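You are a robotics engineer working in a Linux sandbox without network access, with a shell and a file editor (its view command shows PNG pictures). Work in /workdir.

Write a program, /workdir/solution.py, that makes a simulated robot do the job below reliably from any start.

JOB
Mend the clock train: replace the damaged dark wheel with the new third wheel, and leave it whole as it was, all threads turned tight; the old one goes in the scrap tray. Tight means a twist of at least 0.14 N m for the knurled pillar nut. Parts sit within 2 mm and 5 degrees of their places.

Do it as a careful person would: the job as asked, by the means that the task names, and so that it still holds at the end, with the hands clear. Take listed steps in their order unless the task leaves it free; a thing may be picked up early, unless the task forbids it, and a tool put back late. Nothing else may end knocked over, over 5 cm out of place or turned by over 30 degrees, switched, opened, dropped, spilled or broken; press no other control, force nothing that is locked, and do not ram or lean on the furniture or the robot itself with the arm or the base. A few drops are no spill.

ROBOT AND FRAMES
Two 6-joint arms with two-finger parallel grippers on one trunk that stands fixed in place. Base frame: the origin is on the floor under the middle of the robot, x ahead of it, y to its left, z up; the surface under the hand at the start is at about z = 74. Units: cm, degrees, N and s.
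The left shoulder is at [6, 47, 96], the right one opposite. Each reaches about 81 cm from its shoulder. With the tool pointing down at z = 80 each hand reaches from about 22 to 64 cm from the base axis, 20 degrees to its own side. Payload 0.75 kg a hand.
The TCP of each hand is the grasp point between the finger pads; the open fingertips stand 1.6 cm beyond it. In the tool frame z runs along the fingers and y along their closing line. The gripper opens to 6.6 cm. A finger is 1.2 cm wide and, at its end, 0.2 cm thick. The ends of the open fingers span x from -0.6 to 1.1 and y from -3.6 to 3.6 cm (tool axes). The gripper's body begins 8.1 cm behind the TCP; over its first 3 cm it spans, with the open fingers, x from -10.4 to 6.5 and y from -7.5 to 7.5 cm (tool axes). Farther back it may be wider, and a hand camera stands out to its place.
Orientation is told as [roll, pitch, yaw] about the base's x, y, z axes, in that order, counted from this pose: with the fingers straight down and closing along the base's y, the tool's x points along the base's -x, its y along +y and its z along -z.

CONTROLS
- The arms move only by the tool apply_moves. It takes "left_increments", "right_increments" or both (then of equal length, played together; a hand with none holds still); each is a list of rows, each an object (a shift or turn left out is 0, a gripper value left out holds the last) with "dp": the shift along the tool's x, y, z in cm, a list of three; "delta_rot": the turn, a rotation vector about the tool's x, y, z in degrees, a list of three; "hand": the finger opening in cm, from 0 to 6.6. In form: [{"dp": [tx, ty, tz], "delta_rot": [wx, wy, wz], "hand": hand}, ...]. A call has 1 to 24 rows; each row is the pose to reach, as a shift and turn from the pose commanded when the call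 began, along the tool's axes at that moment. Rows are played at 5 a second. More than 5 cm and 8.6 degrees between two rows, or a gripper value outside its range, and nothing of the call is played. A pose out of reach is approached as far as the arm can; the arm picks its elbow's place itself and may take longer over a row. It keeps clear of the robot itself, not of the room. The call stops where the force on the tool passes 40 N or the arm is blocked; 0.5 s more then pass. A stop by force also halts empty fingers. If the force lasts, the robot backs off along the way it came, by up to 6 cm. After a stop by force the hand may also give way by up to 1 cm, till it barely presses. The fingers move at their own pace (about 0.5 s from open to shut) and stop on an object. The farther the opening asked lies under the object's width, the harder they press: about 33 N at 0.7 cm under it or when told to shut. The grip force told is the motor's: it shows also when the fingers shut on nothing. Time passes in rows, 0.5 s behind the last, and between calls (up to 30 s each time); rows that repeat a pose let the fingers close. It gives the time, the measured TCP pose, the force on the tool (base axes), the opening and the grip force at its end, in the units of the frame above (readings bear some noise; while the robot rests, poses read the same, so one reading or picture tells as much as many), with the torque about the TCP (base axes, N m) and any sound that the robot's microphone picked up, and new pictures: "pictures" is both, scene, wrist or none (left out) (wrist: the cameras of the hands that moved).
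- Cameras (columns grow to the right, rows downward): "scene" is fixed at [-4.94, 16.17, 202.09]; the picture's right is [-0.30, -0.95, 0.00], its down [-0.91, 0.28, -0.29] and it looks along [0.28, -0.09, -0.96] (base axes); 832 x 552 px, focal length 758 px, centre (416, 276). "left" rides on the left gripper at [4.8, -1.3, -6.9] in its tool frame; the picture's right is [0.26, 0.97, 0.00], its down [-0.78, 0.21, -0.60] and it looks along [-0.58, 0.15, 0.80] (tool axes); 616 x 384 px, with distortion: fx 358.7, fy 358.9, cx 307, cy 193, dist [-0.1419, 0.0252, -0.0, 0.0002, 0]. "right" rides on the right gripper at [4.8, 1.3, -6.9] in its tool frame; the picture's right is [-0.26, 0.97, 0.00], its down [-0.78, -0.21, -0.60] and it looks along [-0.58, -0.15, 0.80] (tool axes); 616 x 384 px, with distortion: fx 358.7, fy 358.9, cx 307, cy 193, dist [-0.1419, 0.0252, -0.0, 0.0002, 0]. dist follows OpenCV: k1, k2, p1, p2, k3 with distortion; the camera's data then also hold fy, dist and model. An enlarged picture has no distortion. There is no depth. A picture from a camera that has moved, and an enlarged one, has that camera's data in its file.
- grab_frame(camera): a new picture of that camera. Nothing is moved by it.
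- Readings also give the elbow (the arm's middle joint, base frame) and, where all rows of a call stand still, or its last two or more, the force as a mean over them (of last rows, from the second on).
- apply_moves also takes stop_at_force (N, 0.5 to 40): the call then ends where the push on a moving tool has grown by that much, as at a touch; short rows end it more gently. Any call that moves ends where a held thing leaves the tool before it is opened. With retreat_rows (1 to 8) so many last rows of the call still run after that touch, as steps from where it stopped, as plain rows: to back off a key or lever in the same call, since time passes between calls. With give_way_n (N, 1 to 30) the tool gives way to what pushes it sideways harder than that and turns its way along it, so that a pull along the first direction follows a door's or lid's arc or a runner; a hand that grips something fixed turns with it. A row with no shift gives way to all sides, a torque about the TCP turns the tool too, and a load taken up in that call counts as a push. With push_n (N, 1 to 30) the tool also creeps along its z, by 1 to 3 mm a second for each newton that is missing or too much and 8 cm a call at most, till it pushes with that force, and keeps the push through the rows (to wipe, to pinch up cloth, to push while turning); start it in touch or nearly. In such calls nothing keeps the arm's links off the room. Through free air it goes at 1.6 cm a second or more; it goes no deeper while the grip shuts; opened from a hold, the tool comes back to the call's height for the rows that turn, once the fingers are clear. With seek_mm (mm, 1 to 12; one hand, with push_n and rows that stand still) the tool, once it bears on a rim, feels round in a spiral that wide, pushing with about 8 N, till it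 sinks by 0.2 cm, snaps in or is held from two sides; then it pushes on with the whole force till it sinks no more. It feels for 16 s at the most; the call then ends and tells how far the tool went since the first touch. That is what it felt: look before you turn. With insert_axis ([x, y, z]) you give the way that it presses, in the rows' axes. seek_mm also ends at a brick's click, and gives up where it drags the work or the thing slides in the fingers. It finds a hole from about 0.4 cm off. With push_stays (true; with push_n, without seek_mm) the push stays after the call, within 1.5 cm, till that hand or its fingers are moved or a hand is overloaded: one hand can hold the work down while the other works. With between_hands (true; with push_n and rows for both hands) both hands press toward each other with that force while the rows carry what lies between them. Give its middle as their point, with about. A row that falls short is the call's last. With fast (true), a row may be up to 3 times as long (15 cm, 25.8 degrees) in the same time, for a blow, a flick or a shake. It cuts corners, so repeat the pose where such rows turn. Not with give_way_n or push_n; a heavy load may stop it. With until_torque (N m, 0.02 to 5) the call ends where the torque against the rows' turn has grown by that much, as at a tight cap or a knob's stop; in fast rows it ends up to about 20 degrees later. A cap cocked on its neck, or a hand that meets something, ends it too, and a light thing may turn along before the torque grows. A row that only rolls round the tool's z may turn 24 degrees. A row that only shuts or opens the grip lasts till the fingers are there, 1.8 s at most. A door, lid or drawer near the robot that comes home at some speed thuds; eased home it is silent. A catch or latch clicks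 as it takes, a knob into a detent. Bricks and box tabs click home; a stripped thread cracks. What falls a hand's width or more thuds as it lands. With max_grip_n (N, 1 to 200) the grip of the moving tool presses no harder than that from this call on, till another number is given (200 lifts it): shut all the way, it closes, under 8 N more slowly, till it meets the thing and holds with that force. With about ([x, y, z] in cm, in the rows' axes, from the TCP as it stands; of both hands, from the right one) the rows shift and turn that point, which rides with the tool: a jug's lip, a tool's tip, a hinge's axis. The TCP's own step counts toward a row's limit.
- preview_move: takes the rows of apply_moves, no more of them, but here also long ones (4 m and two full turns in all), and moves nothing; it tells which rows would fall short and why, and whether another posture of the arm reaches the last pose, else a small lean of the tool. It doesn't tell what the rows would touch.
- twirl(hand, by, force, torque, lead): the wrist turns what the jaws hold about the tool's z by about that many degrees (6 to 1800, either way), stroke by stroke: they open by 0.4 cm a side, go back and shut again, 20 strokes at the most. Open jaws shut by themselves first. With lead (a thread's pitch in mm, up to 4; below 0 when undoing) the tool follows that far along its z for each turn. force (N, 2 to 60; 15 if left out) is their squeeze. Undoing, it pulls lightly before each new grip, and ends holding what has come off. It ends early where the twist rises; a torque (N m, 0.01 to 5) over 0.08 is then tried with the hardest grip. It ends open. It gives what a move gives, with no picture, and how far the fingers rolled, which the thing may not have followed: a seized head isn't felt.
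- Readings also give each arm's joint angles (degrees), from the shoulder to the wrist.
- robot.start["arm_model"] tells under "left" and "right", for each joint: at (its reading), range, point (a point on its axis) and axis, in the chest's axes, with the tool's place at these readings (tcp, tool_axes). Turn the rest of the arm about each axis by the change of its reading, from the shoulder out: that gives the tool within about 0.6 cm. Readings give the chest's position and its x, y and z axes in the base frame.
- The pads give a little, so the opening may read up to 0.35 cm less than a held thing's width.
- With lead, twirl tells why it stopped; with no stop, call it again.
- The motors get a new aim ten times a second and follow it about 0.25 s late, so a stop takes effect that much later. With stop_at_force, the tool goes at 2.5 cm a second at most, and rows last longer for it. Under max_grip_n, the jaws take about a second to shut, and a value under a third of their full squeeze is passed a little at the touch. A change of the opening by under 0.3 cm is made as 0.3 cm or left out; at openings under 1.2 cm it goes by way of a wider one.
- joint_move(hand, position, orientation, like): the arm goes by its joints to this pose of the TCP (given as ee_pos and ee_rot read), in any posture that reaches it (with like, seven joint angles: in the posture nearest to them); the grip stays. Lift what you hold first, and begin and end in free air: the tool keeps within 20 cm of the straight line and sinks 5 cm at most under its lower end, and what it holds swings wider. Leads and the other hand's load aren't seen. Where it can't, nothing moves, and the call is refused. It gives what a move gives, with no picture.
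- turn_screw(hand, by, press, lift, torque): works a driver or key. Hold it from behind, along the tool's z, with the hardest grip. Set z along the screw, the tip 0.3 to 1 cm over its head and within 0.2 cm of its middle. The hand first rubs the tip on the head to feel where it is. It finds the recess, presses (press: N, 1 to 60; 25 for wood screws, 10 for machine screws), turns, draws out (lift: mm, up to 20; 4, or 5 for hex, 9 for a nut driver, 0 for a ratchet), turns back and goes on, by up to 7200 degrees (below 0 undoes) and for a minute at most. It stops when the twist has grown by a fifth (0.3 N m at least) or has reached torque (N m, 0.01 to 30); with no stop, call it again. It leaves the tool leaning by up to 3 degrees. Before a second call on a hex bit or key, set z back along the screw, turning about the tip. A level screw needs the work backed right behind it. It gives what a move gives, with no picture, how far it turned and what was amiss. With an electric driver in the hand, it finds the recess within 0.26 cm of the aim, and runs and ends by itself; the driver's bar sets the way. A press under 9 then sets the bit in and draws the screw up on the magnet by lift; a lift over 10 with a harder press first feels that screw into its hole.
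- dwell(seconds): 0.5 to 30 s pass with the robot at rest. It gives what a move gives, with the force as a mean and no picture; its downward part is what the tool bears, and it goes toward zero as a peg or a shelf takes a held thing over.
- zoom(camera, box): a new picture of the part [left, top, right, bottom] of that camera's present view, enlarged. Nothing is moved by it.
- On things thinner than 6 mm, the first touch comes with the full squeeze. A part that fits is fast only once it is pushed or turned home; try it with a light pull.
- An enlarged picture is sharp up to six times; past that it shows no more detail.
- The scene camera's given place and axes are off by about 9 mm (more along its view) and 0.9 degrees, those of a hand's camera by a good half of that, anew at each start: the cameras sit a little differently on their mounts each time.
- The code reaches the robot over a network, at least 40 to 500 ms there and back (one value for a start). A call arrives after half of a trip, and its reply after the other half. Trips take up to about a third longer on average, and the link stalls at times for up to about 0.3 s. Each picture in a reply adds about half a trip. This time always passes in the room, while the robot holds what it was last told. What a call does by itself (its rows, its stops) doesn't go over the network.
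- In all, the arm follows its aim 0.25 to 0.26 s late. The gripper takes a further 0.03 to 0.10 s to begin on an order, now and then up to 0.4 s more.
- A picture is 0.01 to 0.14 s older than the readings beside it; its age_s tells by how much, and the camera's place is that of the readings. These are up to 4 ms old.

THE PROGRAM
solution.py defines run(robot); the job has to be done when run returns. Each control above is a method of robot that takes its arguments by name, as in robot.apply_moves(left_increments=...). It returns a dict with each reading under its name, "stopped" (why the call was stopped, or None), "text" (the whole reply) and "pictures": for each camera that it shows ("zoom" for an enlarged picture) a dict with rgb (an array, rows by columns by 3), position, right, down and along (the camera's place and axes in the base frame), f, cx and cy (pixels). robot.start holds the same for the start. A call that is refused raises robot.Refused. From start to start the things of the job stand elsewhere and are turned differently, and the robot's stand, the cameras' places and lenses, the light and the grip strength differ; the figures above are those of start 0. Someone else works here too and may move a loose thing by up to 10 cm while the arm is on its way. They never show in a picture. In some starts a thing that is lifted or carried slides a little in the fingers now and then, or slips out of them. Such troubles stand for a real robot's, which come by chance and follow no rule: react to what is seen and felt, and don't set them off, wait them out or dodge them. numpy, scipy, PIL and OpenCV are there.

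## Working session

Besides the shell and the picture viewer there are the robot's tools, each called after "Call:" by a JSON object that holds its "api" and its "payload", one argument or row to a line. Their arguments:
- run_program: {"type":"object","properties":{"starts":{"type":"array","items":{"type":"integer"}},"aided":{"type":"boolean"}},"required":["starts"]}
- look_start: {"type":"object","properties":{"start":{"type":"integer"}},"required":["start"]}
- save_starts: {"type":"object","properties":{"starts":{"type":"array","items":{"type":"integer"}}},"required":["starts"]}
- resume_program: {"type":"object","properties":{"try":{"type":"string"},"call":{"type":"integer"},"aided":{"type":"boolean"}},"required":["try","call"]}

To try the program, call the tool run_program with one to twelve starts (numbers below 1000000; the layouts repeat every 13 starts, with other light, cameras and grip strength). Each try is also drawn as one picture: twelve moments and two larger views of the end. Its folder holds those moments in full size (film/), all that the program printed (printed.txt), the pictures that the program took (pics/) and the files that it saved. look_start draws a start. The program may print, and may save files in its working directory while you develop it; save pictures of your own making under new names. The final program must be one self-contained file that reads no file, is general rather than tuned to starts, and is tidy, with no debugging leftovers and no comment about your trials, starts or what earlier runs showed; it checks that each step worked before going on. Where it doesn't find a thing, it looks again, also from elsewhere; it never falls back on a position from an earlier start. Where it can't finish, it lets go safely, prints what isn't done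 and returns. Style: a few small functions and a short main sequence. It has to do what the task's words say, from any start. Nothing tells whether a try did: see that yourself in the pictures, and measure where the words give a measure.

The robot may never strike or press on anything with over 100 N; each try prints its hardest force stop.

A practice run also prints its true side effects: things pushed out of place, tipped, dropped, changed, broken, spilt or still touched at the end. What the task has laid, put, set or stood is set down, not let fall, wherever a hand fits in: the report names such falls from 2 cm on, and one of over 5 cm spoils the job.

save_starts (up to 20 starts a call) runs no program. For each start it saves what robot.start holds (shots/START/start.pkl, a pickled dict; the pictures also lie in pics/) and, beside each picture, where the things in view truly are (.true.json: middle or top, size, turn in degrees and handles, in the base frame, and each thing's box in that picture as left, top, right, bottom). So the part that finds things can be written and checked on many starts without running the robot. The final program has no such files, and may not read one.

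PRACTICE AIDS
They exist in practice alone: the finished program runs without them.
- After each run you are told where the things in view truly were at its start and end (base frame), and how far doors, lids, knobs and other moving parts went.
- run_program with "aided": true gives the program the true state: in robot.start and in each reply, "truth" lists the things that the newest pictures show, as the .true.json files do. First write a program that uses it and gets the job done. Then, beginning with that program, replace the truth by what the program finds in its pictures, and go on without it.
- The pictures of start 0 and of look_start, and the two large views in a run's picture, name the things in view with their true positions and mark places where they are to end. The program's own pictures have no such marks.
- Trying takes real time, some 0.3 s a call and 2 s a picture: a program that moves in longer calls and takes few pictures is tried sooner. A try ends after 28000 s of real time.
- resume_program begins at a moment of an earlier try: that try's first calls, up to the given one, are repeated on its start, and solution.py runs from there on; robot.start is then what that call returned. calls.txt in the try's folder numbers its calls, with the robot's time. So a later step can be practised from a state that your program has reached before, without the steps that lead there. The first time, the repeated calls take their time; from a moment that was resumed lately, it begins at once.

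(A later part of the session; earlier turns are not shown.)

```bash
cd /workdir && cat src/70_plan.py src/90_main.py && cat src/50_bench.py
```

```text
# ---------------------------------------------------------------- planning
# A hold is (its effort, hand, lean, height): one way to have a part in the fingers, whatever the spin.

HOVER, SPARES, STEADY_BEND = 4., (1.25, .5, 0), 40


def effort(hand, poses):
    """How awkward a tool pose, or each of several, is for an arm; infinite out of its reach."""
    slack = hand.chain.slack(poses)
    twist = wrap(bearing(poses[..., :3, 1].T) - 90 - bearing((poses[..., :3, 3] - hand.chain.shoulder).T))
    lean, roll = np.degrees([np.arccos(-poses[..., 2, 2].clip(-1, 1)), np.arcsin(np.abs(poses[..., 2, 1]).clip(0, 1))])
    return np.where(slack > .5, lean / 40 + (twist / 110) ** 2 + roll / 15 + np.maximum(0, 4 - slack) / 3, np.inf)


def sweep(relief, hand, nut, lean):
    """The first and the last spin of the widest stroke that a hand can give a nut; a stretched arm would be unsteady."""
    outward = bearing(carry(inverse(nut.seat), hand.chain.shoulder)) + 180
    runs = [[outward]]
    for spin in outward + np.arange(-160, 161, 5):
        if relief.allows(hand, nut.seat @ nut.grasp(spin, lean), nut.opening, bend=STEADY_BEND):
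            runs[-1].append(spin)
        else:
            runs.append([spin + 5])
    widest = max(runs, key=len)
    return widest[min(1, len(widest) - 1)], widest[-1]


def seat_poses(relief, hand, part, hold):
    """The tool poses that put a held part on its seat, each with its effort, the easiest first."""
    poses = np.array([part.seat @ spun(spin) @ inverse(hold) for spin in part.seat_spins])
    efforts = effort(hand, poses) + part.blindness(poses)
    for index in np.argsort(efforts):
        if efforts[index] < np.inf and relief.workable(hand, poses[index], part, part.lift):
            yield efforts[index], poses[index]


def fitting_holds(shop, part):
    """The holds in which a part can be taken from its seat or put on it."""
    holds, relief = [], shop.relief(part)
    for hand in shop.hands:
        for rank, lean in enumerate(part.leans):
            if isinstance(part, Nut):
                first, last = sweep(relief, hand, part, lean)
                midway = effort(hand, part.seat @ part.grasp((first + last) / 2, lean))
                efforts = [600 / (last - first) + lean / 25 + midway] if last - first > 35 else []
            else:
                efforts = [next(seat_poses(relief, hand, part, inverse(part.grasp(spin, lean))), [np.inf])[0] + rank / 2
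                           for spin in part.spins[:2]]
            holds += [(min(efforts), hand, lean, None)] if min(efforts, default=np.inf) < np.inf else []
    if not holds:
        raise Failed(f'the seat of the {part.name} is out of reach')
    return sorted(holds, key=lambda hold: hold[0])


def all_holds(shop, part):
    ways = [(lean, None) for lean in part.leans] + list(part.other_holds)
    return [(0, hand, *way) for hand in shop.hands for way in ways]


def grasps(relief, part, pose, holds, spins):
    """Each hold and grasp with which a part can be taken from a pose, the easiest first."""
    options = [(hold, part.grasp(spin, *hold[2:])) for hold in holds for spin in spins]
    efforts = [hold[0] + effort(hold[1], pose @ grasp) for hold, grasp in options]
    for index in np.argsort(efforts):
        hold, grasp = options[index]
        if efforts[index] < np.inf and relief.workable(hold[1], pose @ grasp, part, part.lift if part.fitted and pose is part.pose else HOVER):
            yield hold, grasp


def lying_poses(shop, relief, part, in_tray):
    """All poses in which a part could be laid in the tray, or on free mat; and the drawbacks of each.

    The nuts are to leave the mat beside the movement to the bridge.
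    """
    bench, poses, drawbacks = shop.bench, [], []
    free = np.insert(bench.places[::6, ::6][relief.room[::6, ::6] > 1], 2, TABLE, axis=1)
    places = carry(shop.tray.pose, [UP * shop.tray.floor]) if in_tray else free
    detour = np.linalg.norm(places - part.seat[:3, 3], axis=1) / 20
    if isinstance(part, Nut):
        detour += 1.5 * ramp(np.abs(carry(inverse(shop.movement.pose), places)[:, 0]), 16, 11)
    for azimuth in bearing(shop.movement.pose[:3, 0]) + np.arange(0, 360, 15):
        room = bench.read(relief.room, places[:, None] + carry(spun(azimuth), part.footprint)).min(1) + in_tray
        poses += [spun(azimuth, place) @ part.rests[0] for place in places[room > .6]]
        drawbacks += list((1 / room.clip(.6, 4) + detour)[room > .6])
    return np.reshape(poses, (-1, 4, 4)), np.array(drawbacks)


def resting_pose(shop, hand, part, grasp, holds, spare):
    """Where a hand best lays a part: on the mat, for one of the holds to take it again; without any, in the tray."""
    relief = shop.relief(part, spare)
    lying, drawbacks = lying_poses(shop, relief, part, not holds)
    takers = [(extra, other, lying @ part.grasp(half, *way)) for extra, other, *way in holds for half in (0, 180)]
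    later = np.array([extra + effort(other, poses) for extra, other, poses in takers] or [0 * drawbacks])
    poses = np.concatenate([lying @ part.tipping(grasp) @ spun(half - yaw_of(grasp)) for half in (0, 180)])
    poses[:, 2, 3] += np.clip(TABLE - carry(poses @ grasp, finger_points(part.opening)[:60])[..., 2].min(1), 0, 1.7)
    efforts = effort(hand, poses @ grasp) + np.tile(drawbacks + later.min(0), 2)
    order = np.argsort(efforts)[:np.isfinite(efforts).sum()]
    for batch in np.array_split(order, len(order) // 200 + 1):
        batch = batch[relief.clears(poses[batch] @ grasp, part.opening)]
        places = batch % max(len(lying), 1)
        clear = [relief.clears(taken[places], part.opening) & (cost[places] < later.min(0)[places] + 1.5)
                 for (_, _, taken), cost in zip(takers, later)]
        for index in batch[np.any(clear, 0)][:20] if holds else batch:
            rest = lying[index % len(lying)]
            rolled = [swung(rest, rest[:3, 3], UP * roll) for roll in {0, part.roll * spare, -part.roll * spare}]
            if relief.workable(hand, poses[index] @ grasp, part, HOVER) and (
                    not holds or all(any(grasps(relief, part, pose, holds, (0, 180))) for pose in rolled)):
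                return poses[index]
    return None


def first_move(shop, part, holds, next_holds):
    """A hand and grasp, of the holds, to take a part with, and a pose to lay it in for the next holds; or None."""
    for spare in SPARES:
        useless = []
        for hold, grasp in grasps(shop.relief(part, 0 if part.fitted else min(spare, .5)), part, part.pose, holds, part.spins):
            pose = None if hold in useless else resting_pose(shop, hold[1], part, grasp, next_holds, spare)
            if pose is not None:
                return hold[1], grasp, pose
            useless.append(hold)
    return None


def drag_move(shop, part):
    """A hand, its pose with the shut fingertips on a part, and the way to draw that into the open; or None."""
    relief, outline, top = shop.relief(part, -.25), carry(part.pose, part.footprint), part.bulk.points[:, 2].max()
    touches = [(hand, tool_pose(np.r_[part.middle(part.pose)[:2], top], yaw, lean, FINGERTIP))
               for hand in shop.hands for lean in (0, 15, 30, 45) for yaw in range(0, 360, 30)]
    touches = [touch for touch in sorted(touches, key=lambda touch: effort(*touch)) if relief.allows(*touch, 0, -.5)]
    ways = [length * heading(azimuth) for length in (3, 5, 8) for azimuth in range(0, 360, 20)]
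    ways.sort(key=lambda way: np.linalg.norm(way) / 4 - shop.bench.read(relief.room, outline + way).clip(0, 2).min())
    for way in ways:
        blocked = [np.sum(shop.bench.read(relief.known, outline + way * share) > 0) for share in np.linspace(0, 1, 6)]
        if blocked[-1] == 0 and max(np.diff(blocked)) <= 0 and any(
                grasps(shop.relief(part, .5), part, shifted(part.pose, way), all_holds(shop, part), part.spins)):
            for hand, pose in touches:
                if all(relief.allows(hand, shifted(pose, shift), 0) for shift in (way, UP * HOVER, way + UP * HOVER)):
                    return hand, pose, way
    return None


def last_move(shop, hand, holds):
    """The pose in which a hand is to lay its part, and the grasp; at a pinch it is laid askew, or for any hold."""
    part, grasp = hand.part, inverse(hand.hold)
    options = [(grasp, holds, spare) for spare in SPARES]
    options += [(grasp @ swung(np.eye(4), FINGERTIP, (0, tilt, 0)), holds, 0) for tilt in (5, -5, 10, -10)]
    for grasp, takers, spare in options + [(grasp, all_holds(shop, part), 0)]:
        pose = resting_pose(shop, hand, part, grasp, takers, spare)
        if pose is not None:
            return pose, grasp
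    raise Failed(f'there is no place to lay the {part.name}')


# ---------------------------------------------------------------- the job

def list_parts(shop):
    """The nuts, the bridge, the escape wheel and the damaged wheel in the order in which they come out; the new wheel."""
    movement = shop.movement
    shop.parts = [Nut(f'{end} pillar nut', x, movement, (x, 0, NUT_SEAT)) for end, x in zip(('first', 'second'), PILLARS)]
    shop.parts += [Bridge('train bridge', 'bridge', movement, (0, 0, BRIDGE_SEAT)), Wheel('escape wheel', 'escape', movement),
                   Wheel('damaged wheel', 'third', movement, 'dark'), Wheel('new wheel', 'third', movement)]
    new = shop.parts[-1]
    new.fitted, new.pose = False, None
    new.pose = shop.search(new)
    return shop.parts


def take_out(shop, part):
    bring(shop, part, fitting_holds(shop, part))


def scrap(shop, part):
    """Lays a part in the tray and looks whether it is there."""
    for _ in range(3):
        bring(shop, part, [])
        shop.review([shop.tray, part])
        if shop.tray.holds(part.middle(part.pose)):
            return
    raise Failed(f'the {part.name} does not stay in the tray')


def free_hand(shop):
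    """Lets the hand that is at work lay down what it holds, or open and lift clear."""
    hand = shop.busy
    if hand and not hand.part and hand.gap < 3:
        hand.grip(max(hand.gap + 1, 2))
    if hand:
        hand.line(shop.raised(hand, hand.pose, 86), speed=1.5, free=False)
    if hand and hand.part:
        lay(shop, hand, all_holds(shop, hand.part))


def find_again(shop, part):
    """Looks for a part that has gone astray. If it is nowhere on the table, it may have fallen onto its seat."""
    part.fitted, part.astray = False, True
    try:
        part.pose = shop.search(part)
    except Failed:
        part.fitted, part.pose = True, part.seated


def persist(shop, step, part):
    """Does a step; where that fails, frees the hand, finds the part again and begins anew."""
    for _ in range(3):
        try:
            return step(shop, part)
        except Failed as trouble:
            print(f'Trying again: {trouble}.')
            with contextlib.suppress(Lost):
                free_hand(shop)
            if isinstance(trouble, Lost) or part.astray or not part.fitted:
                find_again(shop, part)
    return step(shop, part)


def run(robot):
    shop, undone = Workshop(robot), ['find the parts and mend the train']
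    try:
        shop.survey()
        first_nut, second_nut, bridge, escape, damaged, new = list_parts(shop)
        steps = [(take_out, part) for part in (first_nut, second_nut, bridge, escape)] + [(scrap, damaged)]
        steps += [(fit, part) for part in (new, escape, bridge, second_nut, first_nut)]
        undone = [f'{step.__name__.replace("_", " ")} the {part.name}' for step, part in steps]
        for step, part in steps:
            persist(shop, step, part)
            undone.pop(0)
        shop.park()
    except (Failed, robot.Refused) as trouble:
        print(f'Stopped: {trouble}. Not done: {", ".join(undone) or "park the hand"}.')
        with contextlib.suppress(Failed, robot.Refused):
            free_hand(shop)
            shop.park()


# ---------------------------------------------------------------- the things and the table

class Thing:
    """Something on the table: it has a shape, the rests in which it may lie, and a pose once it is found."""
    rests, pose, half_height, wobble, feet, least_edges = (np.eye(4),), None, 0, (1, 1, 8), np.zeros((1, 3)), 50
    astray = False

    def guesses(self, place):
        """For each rest, the ways in which it may lie at a place."""
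        return [[spun(azimuth, (*place[:2], TABLE)) @ rest for azimuth in self.azimuths] for rest in self.rests]

    def middle(self, pose):
        return carry(pose, UP * self.half_height)

    def borne_out(self, view, pose):
        """The pose in which it lies by its marks, when its outline fits a view in the given one; or None."""
        return pose

    @property
    def bulk(self):
        """The room that it takes up."""
        return as_seen(self.shape, self.pose, self.pose[:3, 3] + UP * 50).moved(self.pose)


class Movement(Thing):
    name, azimuths = 'movement', range(0, 180, 8)

    def __init__(self):
        self.fitted = {'third', 'escape', 'bridge', *PILLARS}

    def shape(self, eye, up):
        return movement_shape(self.fitted)


class Tray(Thing):
    name, azimuths, floor = 'scrap tray', range(0, 180, 15), .4

    def shape(self, eye, up):
        return Shape([('red', slab(5.5, 6.5, .4, 0, 2.4))])

    def holds(self, place):
        return np.all(np.abs(carry(inverse(self.pose), place)[:2]) < (5, 6))

    @property
    def bulk(self):
        walls = [slab(.3, 6.5, .1, 0, 2.4) + (side * 5.2, 0, 0) for side in (-1, 1)]
        walls += [slab(5.5, .3, .1, 0, 2.4) + (0, side * 6.2, 0) for side in (-1, 1)]
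        return Shape([('red', solid) for solid in walls + [slab(5.5, 6.5, .4, 0, self.floor)]]).moved(self.pose)


class Part(Thing):
    """A part of the movement, with the ways to hold it. A grasp is the tool's pose in the part's frame.

    Held at one of its leans, the part can be fitted; the other holds only serve to move it. It meets its hole
    or stud at the height entry over its seat, and is clear of all at the height lift. The fingers dig so much
    deeper than the grasp, if nothing is in their way.
    """
    spins = seat_spins = range(0, 360, 15)
    other_holds, twist, sidestep, dig, step_back, roll = (), 1.5, 0, 0, 5, 0

    def __init__(self, name, key, movement, place):
        self.name, self.key = name, key
        self.pose = self.seat = movement.pose @ frame(position=place)
        self.fitted = True

    @property
    def seated(self):
        """Its pose while it is fitted."""
        return self.seat

    def grasp(self, spin, lean, height=None):
        point = self.pad_point(lean)
        corner = (FINGERTIP + (.5, 0, 0) - point)[[0, 2]] @ heading(90 - abs(lean))[:2]
        return tool_pose(UP * (height or self.lowest_hold + corner), spin, lean, point)

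    def pad_point(self, lean):
        return FINGERTIP

    def tipping(self, grasp):
        """How it is turned from its usual rest as it is set down with a grasp."""
        return np.eye(4)

    def blindness(self, poses):
        """How badly the camera would make the part out over its seat, from each of the tool poses."""
        return 0

    def seen_in(self, hand, view, pose):
        """Its pose, which is about the given one, as the camera of the hand that holds it shows it; or None."""
        view = view.without(fingers_shape(hand.gap).moved(hand.pose))
        return between_pads(view, self.shape, pose, hand.pose, (0, -10, 10))


class Nut(Part):
    """undone counts its turns from tight; after so many TURNS it only rests on its stud."""
    PITCH, TURNS, undone = .1, 6, 0
    shape = staticmethod(nut_shape)
    width, opening, lowest_hold, half_height, least_edges = 2.16, 3.3, .27, .7, 16
    entry, lift, leans, azimuths = STUD_TOP - NUT_SEAT, 3., (0, 15, 23, 30, 37), range(0, 180, 15)
    footprint, feet = circle(1.7, 0), np.vstack([circle(.65, 0), cylinder(1.08, .3, 1.4)])
    rests = np.eye(4), frame(turn([0, 180, 0]), UP * 1.4), frame(turn([0, 90, 0]), (-.7, 0, 1.08))
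    other_holds = [(way * lean, .8) for lean in (57, 72, 90, 142, 180) for way in (-1, 1)]

    def guesses(self, place):
        upright, upside_down, on_side = super().guesses(place)
        return [upright[:1], upside_down[:1], on_side] if self.astray else [upright[:1]]

    def borne_out(self, view, pose):
        """On its side it has to stand out all round. Where the end toward the camera is plain, it has no collar."""
        if abs(pose[2, 2]) > .5:
            return pose
        middle = carry(pose, UP * .85)
        toward, away = sorted((pose, swung(pose, middle, UP * 180)), key=lambda each: each[:3, 2] @ (view.pose[:3, 3] - middle))
        face, collar = circle(.88, .3)[[4, 5, 6, 18, 19, 20]], circle(.6, .1)[[9, 10, 11, 13, 14, 15]]
        plain = view.colour(carry(toward, collar))[0] < 1.35 * view.colour(carry(toward, face))[0]
        return None if view.share(middle + circle(2, 0), 'steel') > .25 else away if plain else toward

    @property
    def seated(self):
        return shifted(self.seat, UP * self.PITCH * np.clip(self.undone, 0, self.TURNS))

    def pad_point(self, lean):
        """Leaning pads reach past the stud, so that the knurl lies on them with all its height."""
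        return FINGERTIP + ((lean / 100, 0, 0) if abs(lean) < 45 else (0, 0, -.5 if abs(lean) < 120 else -.1))

    def tipping(self, grasp):
        """Taken from its side or from below, it is set on its rim, and tips into the nearest rest by itself."""
        lean = angle(grasp[:3, 2], -UP)
        tipped = swung(np.eye(4), UP * self.half_height, (0, (lean - 36) * (lean > 45), 0))
        return shifted(tipped, -UP * carry(tipped, self.feet)[:, 2].min())

    def seen_in(self, hand, view, pose):
        """Only its top shows well, which tells the line of sight but neither the distance nor a tilt."""
        if angle(pose[:3, 2], -hand.pose[:3, 2]) > 45:
            return None
        colour = ' '.join(f'{value:.0f}' for value in view.colour(carry(pose, circle(.68, 1.4))))
        middle = carry(pose, UP * 1.4)
        top = Shape([(colour, circle(1, 1.4)), ('no ' + colour, circle(.32, 1.4))]).moved(pose)
        slide, score = best_slide(view, top, view.project(top.points), 25, 1)
        eye = view.pose[:3, 3]
        seen = eye + unit(view.ray(view.project(middle) + slide)) * np.linalg.norm(middle - eye)
        return shifted(pose, seen - middle) if score > .2 else None


class Bridge(Part):
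    width, opening, lowest_hold, half_height = 2., 3.4, .05, .2
    entry, lift, leans, azimuths = STUD_TOP - BRIDGE_SEAT, 4.5, (0, 12, 24), range(0, 360, 6)
    spins, seat_spins, twist, dig = (0, 180), (0,), .5, .4
    footprint = np.vstack([lattice((-9.7, -1, 0), (9.7, 1, 0)), lattice((-1, -1.8, 0), (1, 1.8, 0))])

    def shape(self, eye, up):
        return bridge_shape() + Shape([('no bright', circle(.17, .4, x)) for x in ARBORS.values()])

    def borne_out(self, view, pose):
        """Its long edges fit anywhere along it, so the hole of each jewel in view has to be dark."""
        return pose if max(view.share(carry(pose, circle(.06, .4, x)), 'bright') for x in ARBORS.values()) < .5 else None

    def seen_in(self, hand, view, pose):
        """Its edges are lost against the brass behind it, but its jewels always show between the fingers."""
        return between_pads(view, jewels_shape, pose, hand.pose, (0, -4, 4, -8, 8, -13, 13, -18, 18))


class Wheel(Part):
    width, opening, half_height, wobble, sidestep, step_back, least_edges = .6, 1.6, 3.3, (10, 10, 10), .2, 0, 62
    entry, lift, leans, azimuths, roll = PLATE_TOP - WHEEL_SEAT, 8., (27, 34, 20), range(0, 360, 10), 12
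    other_holds = [(lean, None) for lean in (-27, -45, -60, 45, 60)] + [(way * lean, 1.5) for lean in (88, 105, 120) for way in (-1, 1)]
    footprint = np.vstack([lattice((-3, -.8, 0), (3, .8, 0)), lattice((-1, -2.5, 0), (1.8, 2.5, 0))])

    def __init__(self, name, key, movement, material='bright'):
        super().__init__(name, key, movement, (ARBORS[key], 0, WHEEL_SEAT))
        radius, low, high = DISCS[key]
        self.material, self.lowest_hold = material, high + .5
        self.feet = np.vstack([circle(.15, 0), cylinder(radius, low, high), UP * 6.6])
        self.rests = [self.lying(tilt, height) for tilt, height in (
            (np.degrees(np.arctan2(low, radius - .15)), .13), (np.degrees(np.arctan2(6.6 - high, -radius)), None),
            (30, .1), (45, .1))]

    @staticmethod
    def lying(tilt, height):
        """The wheel tipped over by so much, with its middle over the origin; on its top pivot without a height."""
        axis = turn([0, tilt, 0])[:, 2]
        return frame(turn([0, tilt, 0]), (-3.3 * axis[0], 0, -6.6 * axis[2] if height is None else height))

    def shape(self, eye, up):
        return wheel_shape(self.key, self.material, eye)

    def pad_point(self, lean):
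        """The more the arbor crosses the pads, the farther back it has to lie."""
        return FINGERTIP - UP * max(56 - abs(90 - abs(lean)), 0) / 100

    def tipping(self, grasp):
        """Held from beyond its lower end, it is set on its rim, and tips into its rest by itself."""
        radius, low, _ = DISCS[self.key]
        return swung(np.eye(4), np.array([radius, 0, low]), (0, 20 * (grasp[2, 2] > .1), 0))

    def blindness(self, poses):
        """Seen along the train, it has brass behind it."""
        return 1.5 * (poses[:, :3, 1] @ self.seat[:3, 1]) ** 4


class Bench:
    """The table as the scene camera shows it, in square cells: the mat, and how high leaflets and blocks may stand."""
    CELL, CORNER, SIZE = .25, np.array([0, -70]), (380, 560)

    def __init__(self, view, movement):
        self.places = np.dstack(np.mgrid[:self.SIZE[0], :self.SIZE[1]]) * self.CELL + self.CORNER
        pixels = view.project(np.dstack([self.places, np.full(self.SIZE, TABLE)]))
        colours, seen = sample(view.rgb, pixels), sample(view.valid, pixels)
        mat, paper, wood = (likeness(colours, name) * seen > .5 for name in ('mat', 'paper', 'wood'))
        offsets, away = self.places - movement[:2, 3], movement[:2, 1] * np.sign(movement[:2, 1] @ movement[:2, 3])
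        self.mat = self.closed(mat, 3)
        leaflets = self.slopes(self.closed(paper & (offsets @ away > 6), 5), offsets)
        self.heights = np.maximum(leaflets, 2. * self.blocks(wood, (np.linalg.norm(offsets, axis=2) < 36) & (leaflets == 0)))

    @staticmethod
    def closed(mask, size, kind=cv2.MORPH_CLOSE):
        return cv2.morphologyEx(mask.astype(np.uint8), kind, np.ones((size, size), np.uint8))

    def blocks(self, wood, near):
        """The broad patches of wood on the mat."""
        inside = np.zeros(self.SIZE, np.uint8)
        paint(inside, np.argwhere(self.closed(self.mat * near, 9, cv2.MORPH_OPEN))[:, ::-1], 0, 1)
        return cv2.morphologyEx(inside * wood, cv2.MORPH_OPEN, cv2.getStructuringElement(cv2.MORPH_ELLIPSE, (17, 17)))

    def slopes(self, paper, offsets):
        """Each large sheet of paper is taken for a leaflet that rises steeply from its edge nearest the movement."""
        heights = np.zeros(self.SIZE)
        for contour in cv2.findContours(paper, cv2.RETR_EXTERNAL, cv2.CHAIN_APPROX_SIMPLE)[0]:
            if cv2.contourArea(contour) * self.CELL ** 2 > 150:
                inside = self.closed(cv2.fillPoly(np.zeros_like(paper), [contour], 1), 41) > 0
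                nearest = offsets[inside][np.linalg.norm(offsets[inside], axis=1).argmin()]
                heights[inside] = np.clip(2.9 * (offsets[inside] - nearest) @ unit(nearest), 1, 28)
        return heights

    def cells(self, points):
        return np.clip((points[..., :2] - self.CORNER) / self.CELL + .5, 0, np.array(self.SIZE) - 1).astype(int)

    def read(self, layer, points):
        cells = self.cells(points)
        return layer[cells[..., 0], cells[..., 1]]

    def widened(self, layer, by):
        return cv2.dilate(layer, np.ones((2 * round(by / self.CELL) + 1,) * 2, np.uint8))


class Relief:
    """The bench with the known shapes on it, as the gripper has to keep clear of it, with so much to spare.

    room is how far the free mat reaches round each cell. The fingers keep over the known heights, and the
    gripper's body over the rough ones, which allow for clutter wherever there is no mat.
    """
    CLUTTER = 3.

    def __init__(self, bench, shapes, spare):
        self.bench, self.spare, tops = bench, spare, np.zeros(bench.SIZE, np.float32)
        solids = [corners for shape in shapes for _, corners in shape.solids]
        for corners in sorted(solids, key=lambda corners: corners[:, 2].max()):
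            paint(tops, bench.cells(corners)[:, ::-1], 0, corners[:, 2].max() - TABLE)
        self.room = cv2.distanceTransform(bench.mat * (tops == 0), cv2.DIST_L2, 5) * bench.CELL
        tops = np.maximum(tops, bench.heights)
        tops[bench.places[..., 0] < TRUNK_FRONT - 2.5] = TRUNK_TOP - TABLE
        self.known = bench.widened(tops, .25 + spare)
        self.rough = bench.widened(np.maximum(tops, self.CLUTTER * (bench.mat == 0)), 1 + spare)

    def height_over(self, layer, points):
        return np.min(points[..., 2] - self.bench.read(layer, points), -1) - TABLE

    def clears(self, poses, gap, margin=-.1):
        """Whether the gripper keeps over what is under it, at a pose or at each of several."""
        fingers = self.height_over(self.known, carry(poses, finger_points(round(gap, 1))))
        return np.minimum(fingers, self.height_over(self.rough, carry(poses, GRIPPER_BODY)) - .9 - self.spare) > margin

    def allows(self, hand, pose, gap, margin=-.1, bend=17):
        """Whether a hand can take a pose with its elbow and wrist bent, and clear of the things and the robot."""
        joints = hand.joints_for(pose) if self.clears(pose, gap, margin) else None
        return joints is not None and joints[2] > bend + 4 * self.spare and joints[4] > 12 and hand.clear_of_trunk(joints, gap)

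    def workable(self, hand, pose, part, rise):
        """Whether a hand can come down on a part from so high."""
        return self.allows(hand, pose, part.opening) and self.allows(hand, shifted(pose, UP * rise), part.opening, bend=14)

    def passable(self, hand, start, end):
        """Whether the way between two sets of joint angles leads through free air."""
        points = np.vstack([hand.lowest_points(), GRIPPER_BODY])
        return all(self.height_over(self.rough, carry(hand.pose_at(joints), points)) > 1.2
                   and hand.clear_of_trunk(joints, hand.gap) for joints in np.linspace(start, end, 25)[1:-1])
```

```bash
cd /workdir && cat src/40_hand.py
```

```text
# ---------------------------------------------------------------- the arms

MOVING_JOINTS = [0, 1, 3, 4, 5, 6]
TRUNK_FRONT, TRUNK_TOP = 18.8, 86.


class Chain:
    """An arm's kinematics, from the model that the robot gives."""

    def __init__(self, start, side):
        model = start['arm_model'][side]
        chest = frame(np.array(start['chest axes']).T, start['chest position'])
        self.at, self.limits = (np.array(model[key], float)[MOVING_JOINTS] for key in ('at', 'range'))
        self.points = carry(chest, model['point'])[MOVING_JOINTS]
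        self.axes = np.array([unit(chest[:3, :3] @ model['axis'][j]) for j in MOVING_JOINTS])
        self.tool = chest @ frame(Rotation.from_matrix(np.array(model['tool_axes']).T).as_matrix(), model['tcp'])
        self.shoulder = self.points[1]
        self.arm_length = sum(np.linalg.norm(self.points[b] - self.points[a]) for a, b in ((1, 2), (2, 4)))
        self.hand_length = np.linalg.norm(self.tool[:3, 3] - self.points[4])

    def forward(self, joints):
        """The tool's pose, and its change (as nudged takes it) for a degree of each joint."""
        pose, points, axes = np.eye(4), [], []
        for point, axis, rotation in zip(self.points, self.axes, turn(self.axes * (joints - self.at)[:, None])):
            points.append(carry(pose, point))
            axes.append(pose[:3, :3] @ axis)
            pose = pose @ frame(rotation, point - rotation @ point)
        pose = pose @ self.tool
        return pose, np.c_[np.radians(np.cross(axes, pose[:3, 3] - points)), axes].T

    def slack(self, pose):
        """How much farther the arm could stretch toward the wrist's place."""
        wrist = pose[..., :3, 3] - self.hand_length * pose[..., :3, 2]
        return self.arm_length - np.linalg.norm(wrist - self.shoulder, axis=-1)

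    def usual_joints(self, goal):
        """A first guess of the joint angles for a pose."""
        outward = bearing(goal[:3, 3] - self.hand_length * goal[:3, 2] - self.shoulder)
        sense = np.sign(self.axes[0, 2])
        return np.array([sense * outward, 25, 60, 0, 85, wrap(sense * (outward - yaw_of(goal)))])

    def solve(self, goal, joints):
        """Joint angles near the given ones that reach the goal, or None."""
        if self.slack(goal) < .02:
            return None
        joints = np.array(joints, float)
        for _ in range(25):
            pose, slopes = self.forward(joints)
            miss = difference(goal, pose)
            if np.abs(miss).max() < 1e-3:
                joints[5] = wrap(joints[5])
                inside = np.all((joints > self.limits[:, 0] + 3) & (joints < self.limits[:, 1] - 3))
                return joints if inside else None
            step = np.linalg.solve(slopes.T @ slopes + 1e-7 * np.eye(6), slopes.T @ miss)
            joints += step * min(1, 25 / np.abs(step).max())
            joints[2] = max(joints[2], 3)
        return None


class Hand:
    """One arm with its gripper and camera.

    The readings are off, so their error is learnt from pictures of the movement: joint offsets, a shift
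    of the base, and a rest that holds only near the last picture. The joints stick, so each is aimed beyond
    its goal by the lag that it has shown in that direction.
    """
    ERROR_SPREAD = np.r_[1.5, 1.5, 1.5, 3, 3, 3, 1.8, 1.8, .5, .07, .07, .07, .25, .25, .25]

    def __init__(self, robot, side):
        self.robot, self.side = robot, side
        self.chain = Chain(robot.start, side)
        self.error, self.error_doubt = np.zeros(15), np.diag(self.ERROR_SPREAD ** 2)
        self.lag = np.array([[-.29, -1.9, -1.05, -.1, -.08, -.25], [.29, -.45, -.12, .1, .08, .25]])
        self.take(robot.start)
        self.aim = None
        self.last_sight = self.reading
        self.mount = inverse(self.reading) @ View(robot.start['pictures'][side]).pose
        self.gains = np.ones(3)
        self.home = tool_pose(self.chain.shoulder + (38, 0, 13), 0, 0)
        self.part, self.hold = None, None

    def take(self, reply):
        value = {key[len(self.side) + 1:]: item for key, item in reply.items() if key.startswith(self.side + '_')}
        self.reply = reply
        self.reading = frame(Rotation.from_euler('xyz', value['ee_rot'], degrees=True).as_matrix() @ TOOL_DOWN,
                             value['ee_pos'])
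        self.gap, self.squeeze = value['finger_gap'], value['grasp_force']
        self.force, self.torque = np.array(value['wrist_force']), np.array(value['ft_torque'])
        joints = np.array(value['joint angles'])[MOVING_JOINTS]
        finer = self.chain.solve(self.reading, joints)
        self.joints = joints if finer is None or np.abs(finer - joints).max() > 1 else finer

    def error_map(self, joints):
        return np.c_[self.chain.forward(joints)[1], np.eye(6)[:, :3], np.eye(6)]

    @property
    def pose(self):
        """Where the tool truly is."""
        return nudged(self.reading, self.error_map(self.joints) @ self.error)

    def pose_at(self, joints):
        return nudged(self.chain.forward(joints)[0], self.error_map(joints) @ self.error)

    def clear_of_trunk(self, joints, gap):
        points = carry(self.chain.forward(joints)[0], np.vstack([finger_points(round(gap, 1)), GRIPPER_BODY]))
        return not np.any((points[:, 0] < TRUNK_FRONT) & (points[:, 2] < TRUNK_TOP))

    def lowest_points(self):
        """Points on the fingers and their load, in the tool's frame."""
        return np.vstack([finger_points(round(self.gap, 1))] + ([self.load.points] if self.part else []))

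    @property
    def load(self):
        """The shape of the part that is held, in the tool's frame."""
        return self.part.shape(carry(inverse(self.hold), self.mount[:3, 3]), UP).moved(self.hold)

    def joints_for(self, goal, near=None):
        """The joint readings at which the tool is truly at the goal, or None."""
        joints = self.chain.usual_joints(goal) if near is None else near
        for _ in range(3 if near is None else 2):
            if joints is not None:
                joints = self.chain.solve(nudged(goal, -self.error_map(joints) @ self.error), joints)
        return joints

    def doubt_here(self):
        """Lets the local part of the error fade with the way gone since the last picture."""
        gone = difference(self.reading, self.last_sight)
        keep = np.r_[np.ones(9), np.full(6, .9 * np.exp(-np.linalg.norm(gone / [8, 8, 8, 30, 30, 30])))]
        self.error = self.error * keep
        self.error_doubt = self.error_doubt * np.outer(keep, keep) + np.diag((1 - keep ** 2) * self.ERROR_SPREAD ** 2)
        self.last_sight = self.reading
        slopes = self.error_map(self.joints)
        return slopes @ self.error_doubt @ slopes.T

    def learn(self, change, doubt):
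        """Takes in that the tool was seen at nudged(self.pose, change)."""
        slopes = self.error_map(self.joints)
        gain = self.error_doubt @ slopes.T @ np.linalg.inv(slopes @ self.error_doubt @ slopes.T + doubt)
        self.error = self.error + gain @ change
        self.error_doubt = self.error_doubt - gain @ slopes @ self.error_doubt

    def jump(self, pose):
        """Goes to a pose as read, which makes the commanded pose known."""
        angles = Rotation.from_matrix(pose[:3, :3] @ TOOL_DOWN).as_euler('xyz', degrees=True)
        like = np.insert(self.joints, 2, 0).tolist()
        self.take(self.robot.joint_move(hand=self.side, position=pose[:3, 3].tolist(), orientation=angles.tolist(),
                                        like=like))
        self.aim = self.chain.solve(pose, self.joints)

    def stay(self):
        """Makes the commanded pose known again, as one that leaves the joints where they are."""
        self.jump(self.chain.forward(self.joints + self.lag.mean(0))[0])

    def play(self, aims, gap=None, fast=False, **options):
        """Commands a row for each set of joint angles, more where the step is long; tells whether all were played."""
        rows, start = [], self.aim
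        for aim in aims:
            count = self.rows_between(start, aim, *((13, 25.4) if fast else (4.6, 8.2)))
            rows += list(np.linspace(start, aim, count + 1)[1:])
            start = aim
        for first in range(0, len(rows), 24):
            back = inverse(self.chain.forward(self.aim)[0])
            steps = [back @ self.chain.forward(row)[0] for row in rows[first:first + 24]]
            increments = [{'dp': step[:3, 3].tolist(), 'delta_rot': turn_of(step[:3, :3]).tolist(),
                           **({} if gap is None else {'hand': float(gap)})} for step in steps]
            self.take(self.robot.apply_moves(**{self.side + '_increments': increments}, fast=fast, **options))
            self.aim, stopped = rows[first:first + 24][-1], self.reply['stopped']
            if stopped or 'push_n' in options:
                self.stay()
            if self.part and gap is None and self.gap < self.part.width - .4:
                part, self.part = self.part, None
                raise Lost(f'the {part.name} slipped out of the fingers')
            if stopped:
                return False
        return True

    def rows_between(self, start, end, shift, swing):
        """How many rows it takes from one set of joint angles to another, by at most so much a row."""
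        poses = [self.chain.forward(q)[0] for q in np.linspace(start, end, int(np.abs(end - start).max() / 30) + 2)]
        steps = np.array([difference(b, a) for a, b in zip(poses, poses[1:])])
        size = max(np.linalg.norm(steps[:, :3], axis=1).max() / shift, np.linalg.norm(steps[:, 3:], axis=1).max() / swing)
        return max(1, int(np.ceil(size * len(steps) * (1 if len(steps) == 1 and size <= 1 else 1.06))))

    def aim_at(self, joints, before):
        """What to command to get from one set of joint angles to another."""
        return joints + self.lag.mean(0) + np.clip((joints - before) / .03, -1, 1) * (self.lag[1] - self.lag[0]) / 2

    def note_lag(self, before, ways):
        """Learns from the joints that were to move in free air, each up (1) or down (-1)."""
        for j in np.flatnonzero(ways):
            edge = int(ways[j] > 0)
            change = self.aim[j] - self.joints[j] - self.lag[edge, j]
            if (self.joints[j] - before[j]) * ways[j] > .1 or change * ways[j] > 0 or j > 2:
                self.lag[edge, j] += .25 * np.clip(change, -.6, .6)
                self.lag[1 - edge, j] += (.25 if j > 2 else .1) * np.clip(change, -.6, .6)

    def aims_along(self, path, least=0.):
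        """What to command for a path of joint angles; a joint that moves by less than least in all is left slack."""
        return [self.aim_at(b, np.where(np.ptp(path, axis=0) > least, a, b)) for a, b in zip(path, path[1:])]

    def follow(self, path, speed=4., free=True, **options):
        """Goes through a list of joint angles, by speed cm a row."""
        rows = [self.joints]
        for joints in path:
            count = self.rows_between(rows[-1], joints, speed, min(7.5, 4 * speed))
            rows += list(np.linspace(rows[-1], joints, count + 1)[1:])
        aims = self.aims_along(rows)
        done = self.play(aims + aims[-1:], **options)
        if free and done and np.abs(self.joints - path[-1]).max() > 3.5:
            self.stay()
            done = self.play([self.aim_at(path[-1], self.joints)] * 2)
        if free and (not done or np.abs(self.joints - path[-1]).max() > 5):
            self.stay()
            raise Failed(f'the {self.side} arm was held up on its way')
        if free:
            last_leg = path[-1] - ([rows[0]] + list(path))[-2]
            self.note_lag(rows[0], np.sign(last_leg) * (np.abs(last_leg) > .3))
        return done

    def straight(self, start, goal, joints):
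        """The joint angles along the straight way between two true poses, or None."""
        way, path = difference(goal, start), [joints]
        count = int(max(np.linalg.norm(way[:3]) / 3, np.linalg.norm(way[3:]) / 8)) + 1
        for share in np.arange(1, count + 1) / count:
            path.append(self.joints_for(nudged(start, way * share), path[-1]))
            if path[-1] is None:
                return None
        return path[1:]

    def line(self, goal, **options):
        """Goes straight to a true pose."""
        path = self.straight(self.pose, goal, self.joints)
        if path is None:
            raise Failed(f'a place is out of the {self.side} arm\'s reach')
        return self.follow(path, **options)

    def slopes_at(self, point):
        """How a point of the tool shifts, and how the tool turns, for a degree of each joint."""
        pose, slopes = self.chain.forward(self.joints)
        slopes[:3] += np.radians(np.cross(slopes[3:].T, pose[:3, :3] @ point)).T
        return slopes

    def settle(self, goal, point=FINGERTIP, across=.07, height=.12, twist=1.5, tries=5):
        """Brings a point of the tool to its place in the goal pose; the wrist takes up what the arm cannot."""
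        target = carry(goal, point)
        for _ in range(tries):
            pose = self.pose
            miss = np.r_[target - carry(pose, point), difference(goal, pose)[3:]]
            if np.linalg.norm(miss[:2]) < across and abs(miss[2]) < height and np.linalg.norm(miss[3:]) < twist:
                return True
            step = self.best_step(self.slopes_at(point), miss, np.r_[across / 3, across / 3, height, [twist / 2] * 3])
            before = self.joints
            if not self.play([self.aim_at(before + step, before)]):
                return False
            self.note_lag(before, np.sign(step))
        return False

    @staticmethod
    def best_step(slopes, miss, tolerance):
        """The joint step that best cancels a miss, leaving out the joints that would have too little to do."""
        least, used = np.array([.15, .15, .25, 0, 0, .3]), np.ones(6, bool)
        while True:
            step = np.zeros(6)
            step[used] = np.linalg.lstsq(slopes[:, used] / tolerance[:, None], miss / tolerance, rcond=None)[0]
            idle = used & (np.abs(step) < least)
            if not idle.any():
                return step
            used[np.argmax(np.where(idle, 1 - np.abs(step) / (least + 1e-9), -1))] = False

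    def relax(self):
        """Stops pressing on what the tool touches."""
        self.play([self.joints + self.lag.mean(0)])

    def grip(self, gap):
        self.play([self.aim] * 2, gap)

    def seize(self, part, grasp):
        """Notes that the fingers have shut on a part, which they were to take with a grasp."""
        slide = difference(inverse(self.pose) @ part.pose, inverse(grasp)) * [1, 0, 1, 0, 1, 0]
        self.part, self.hold = part, nudged(inverse(grasp), slide)

    def picture(self):
        view = View(self.robot.grab_frame(camera=self.side)['pictures'][self.side], self.gains)
        view.pose = self.pose @ self.mount
        return view

    def unhidden(self, view):
        """A picture of this hand less what the fingers and their load hide."""
        shape = fingers_shape(self.gap) + self.load if self.part else fingers_shape(self.gap)
        return view.without(shape.moved(self.pose))

    def find_mount(self, latest):
        """Finds how the camera sits, from the open fingers in its first and its latest picture."""
        views = [View(self.robot.start['pictures'][self.side], self.gains), latest]
        shape, given = fingers_shape(self.gap), self.mount
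        trials = []
        for depth in np.arange(-1.5, 1.6, .3):
            points = carry(inverse(shifted(given, given[:3, 2] * depth)), shape.points)
            for view in views:
                slide, score = best_slide(view, shape, view.pixels(points), 64, 3)
                trials.append((score, given[:3, 2] * depth - given[:3, :2] @ slide / view.f * points[0, 2]))
        terms = [(view, shape, lambda x: carry(inverse(nudged(given, x)), shape.points)) for view in views]
        fits = [Fit(terms, [.6] * 3 + [.35] * 3, np.r_[shift, 0, 0, 0], (16, 10, 5, 3, 3))
                for _, shift in sorted(trials, key=lambda trial: -trial[0])[:4]]
        best = max(fits, key=lambda fit: fit.support)
        if best.support > .6:
            self.mount = nudged(given, best.x)
        return best.support > .6

    def sight(self, view, shape):
        """Corrects the tool's place, and the view's, from a picture of a shape that stands in the room."""
        spread = np.sqrt(np.diag(self.doubt_here())) + [.08, .08, .08, .3, .3, .3]
        pose, seen = self.pose, self.unhidden(view)
        terms = [(seen, shape, lambda x: carry(inverse(nudged(pose, x) @ self.mount), shape.points))]
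        fits = [Fit(terms, spread, reaches=(8, 5, 3, 3))]
        lost = spread[3:].max() > 1.5
        if lost or fits[0].support < .5:
            for yaw in (-7, -3.5, 0, 3.5, 7) if lost else (0,):
                turned = swung(pose, shape.points.mean(0), UP * yaw)
                pixels = seen.pixels(terms[0][2](difference(turned, pose)))
                slide, _ = best_slide(seen, shape, pixels, 130 if lost else 40, 4)
                camera = turned @ self.mount
                swing = camera[:3, :2] @ np.degrees([slide[1], -slide[0]]) / view.f
                start = difference(swung(turned, camera[:3, 3], swing), pose)
                fits.append(Fit(terms, spread + [.2, .2, .2, .7, .7, .7], start, (20, 12, 8, 5, 3, 3)))
        fit = max(fits, key=lambda each: each.merit)
        if fit.support < (.55 if lost else .4) or fit.count < (120 if lost else 20):
            return False
        self.learn(fit.x, fit.doubt + np.diag([.01, .01, .01, .03, .03, .03]) ** 2)
        view.pose = self.pose @ self.mount
        return True

    def gauge(self, view):
        """Measures how the held part sits between the pads; tells whether it was seen well enough."""
        seen = self.part.seen_in(self, view, self.pose @ self.hold)
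        if seen is not None:
            self.hold = inverse(self.pose) @ seen
        return seen is not None

    def feel(self, point, place):
        """Corrects the tool's place from the fingers having shut on something fixed, midway between them."""
        self.doubt_here()
        across = np.r_[self.pose[:3, 1], 0, 0, 0]
        miss = (place - carry(self.pose, point)) @ across[:3]
        self.learn(miss * across, 1e3 * (np.eye(6) - np.outer(across, across)) + .06 ** 2 * np.eye(6))
```

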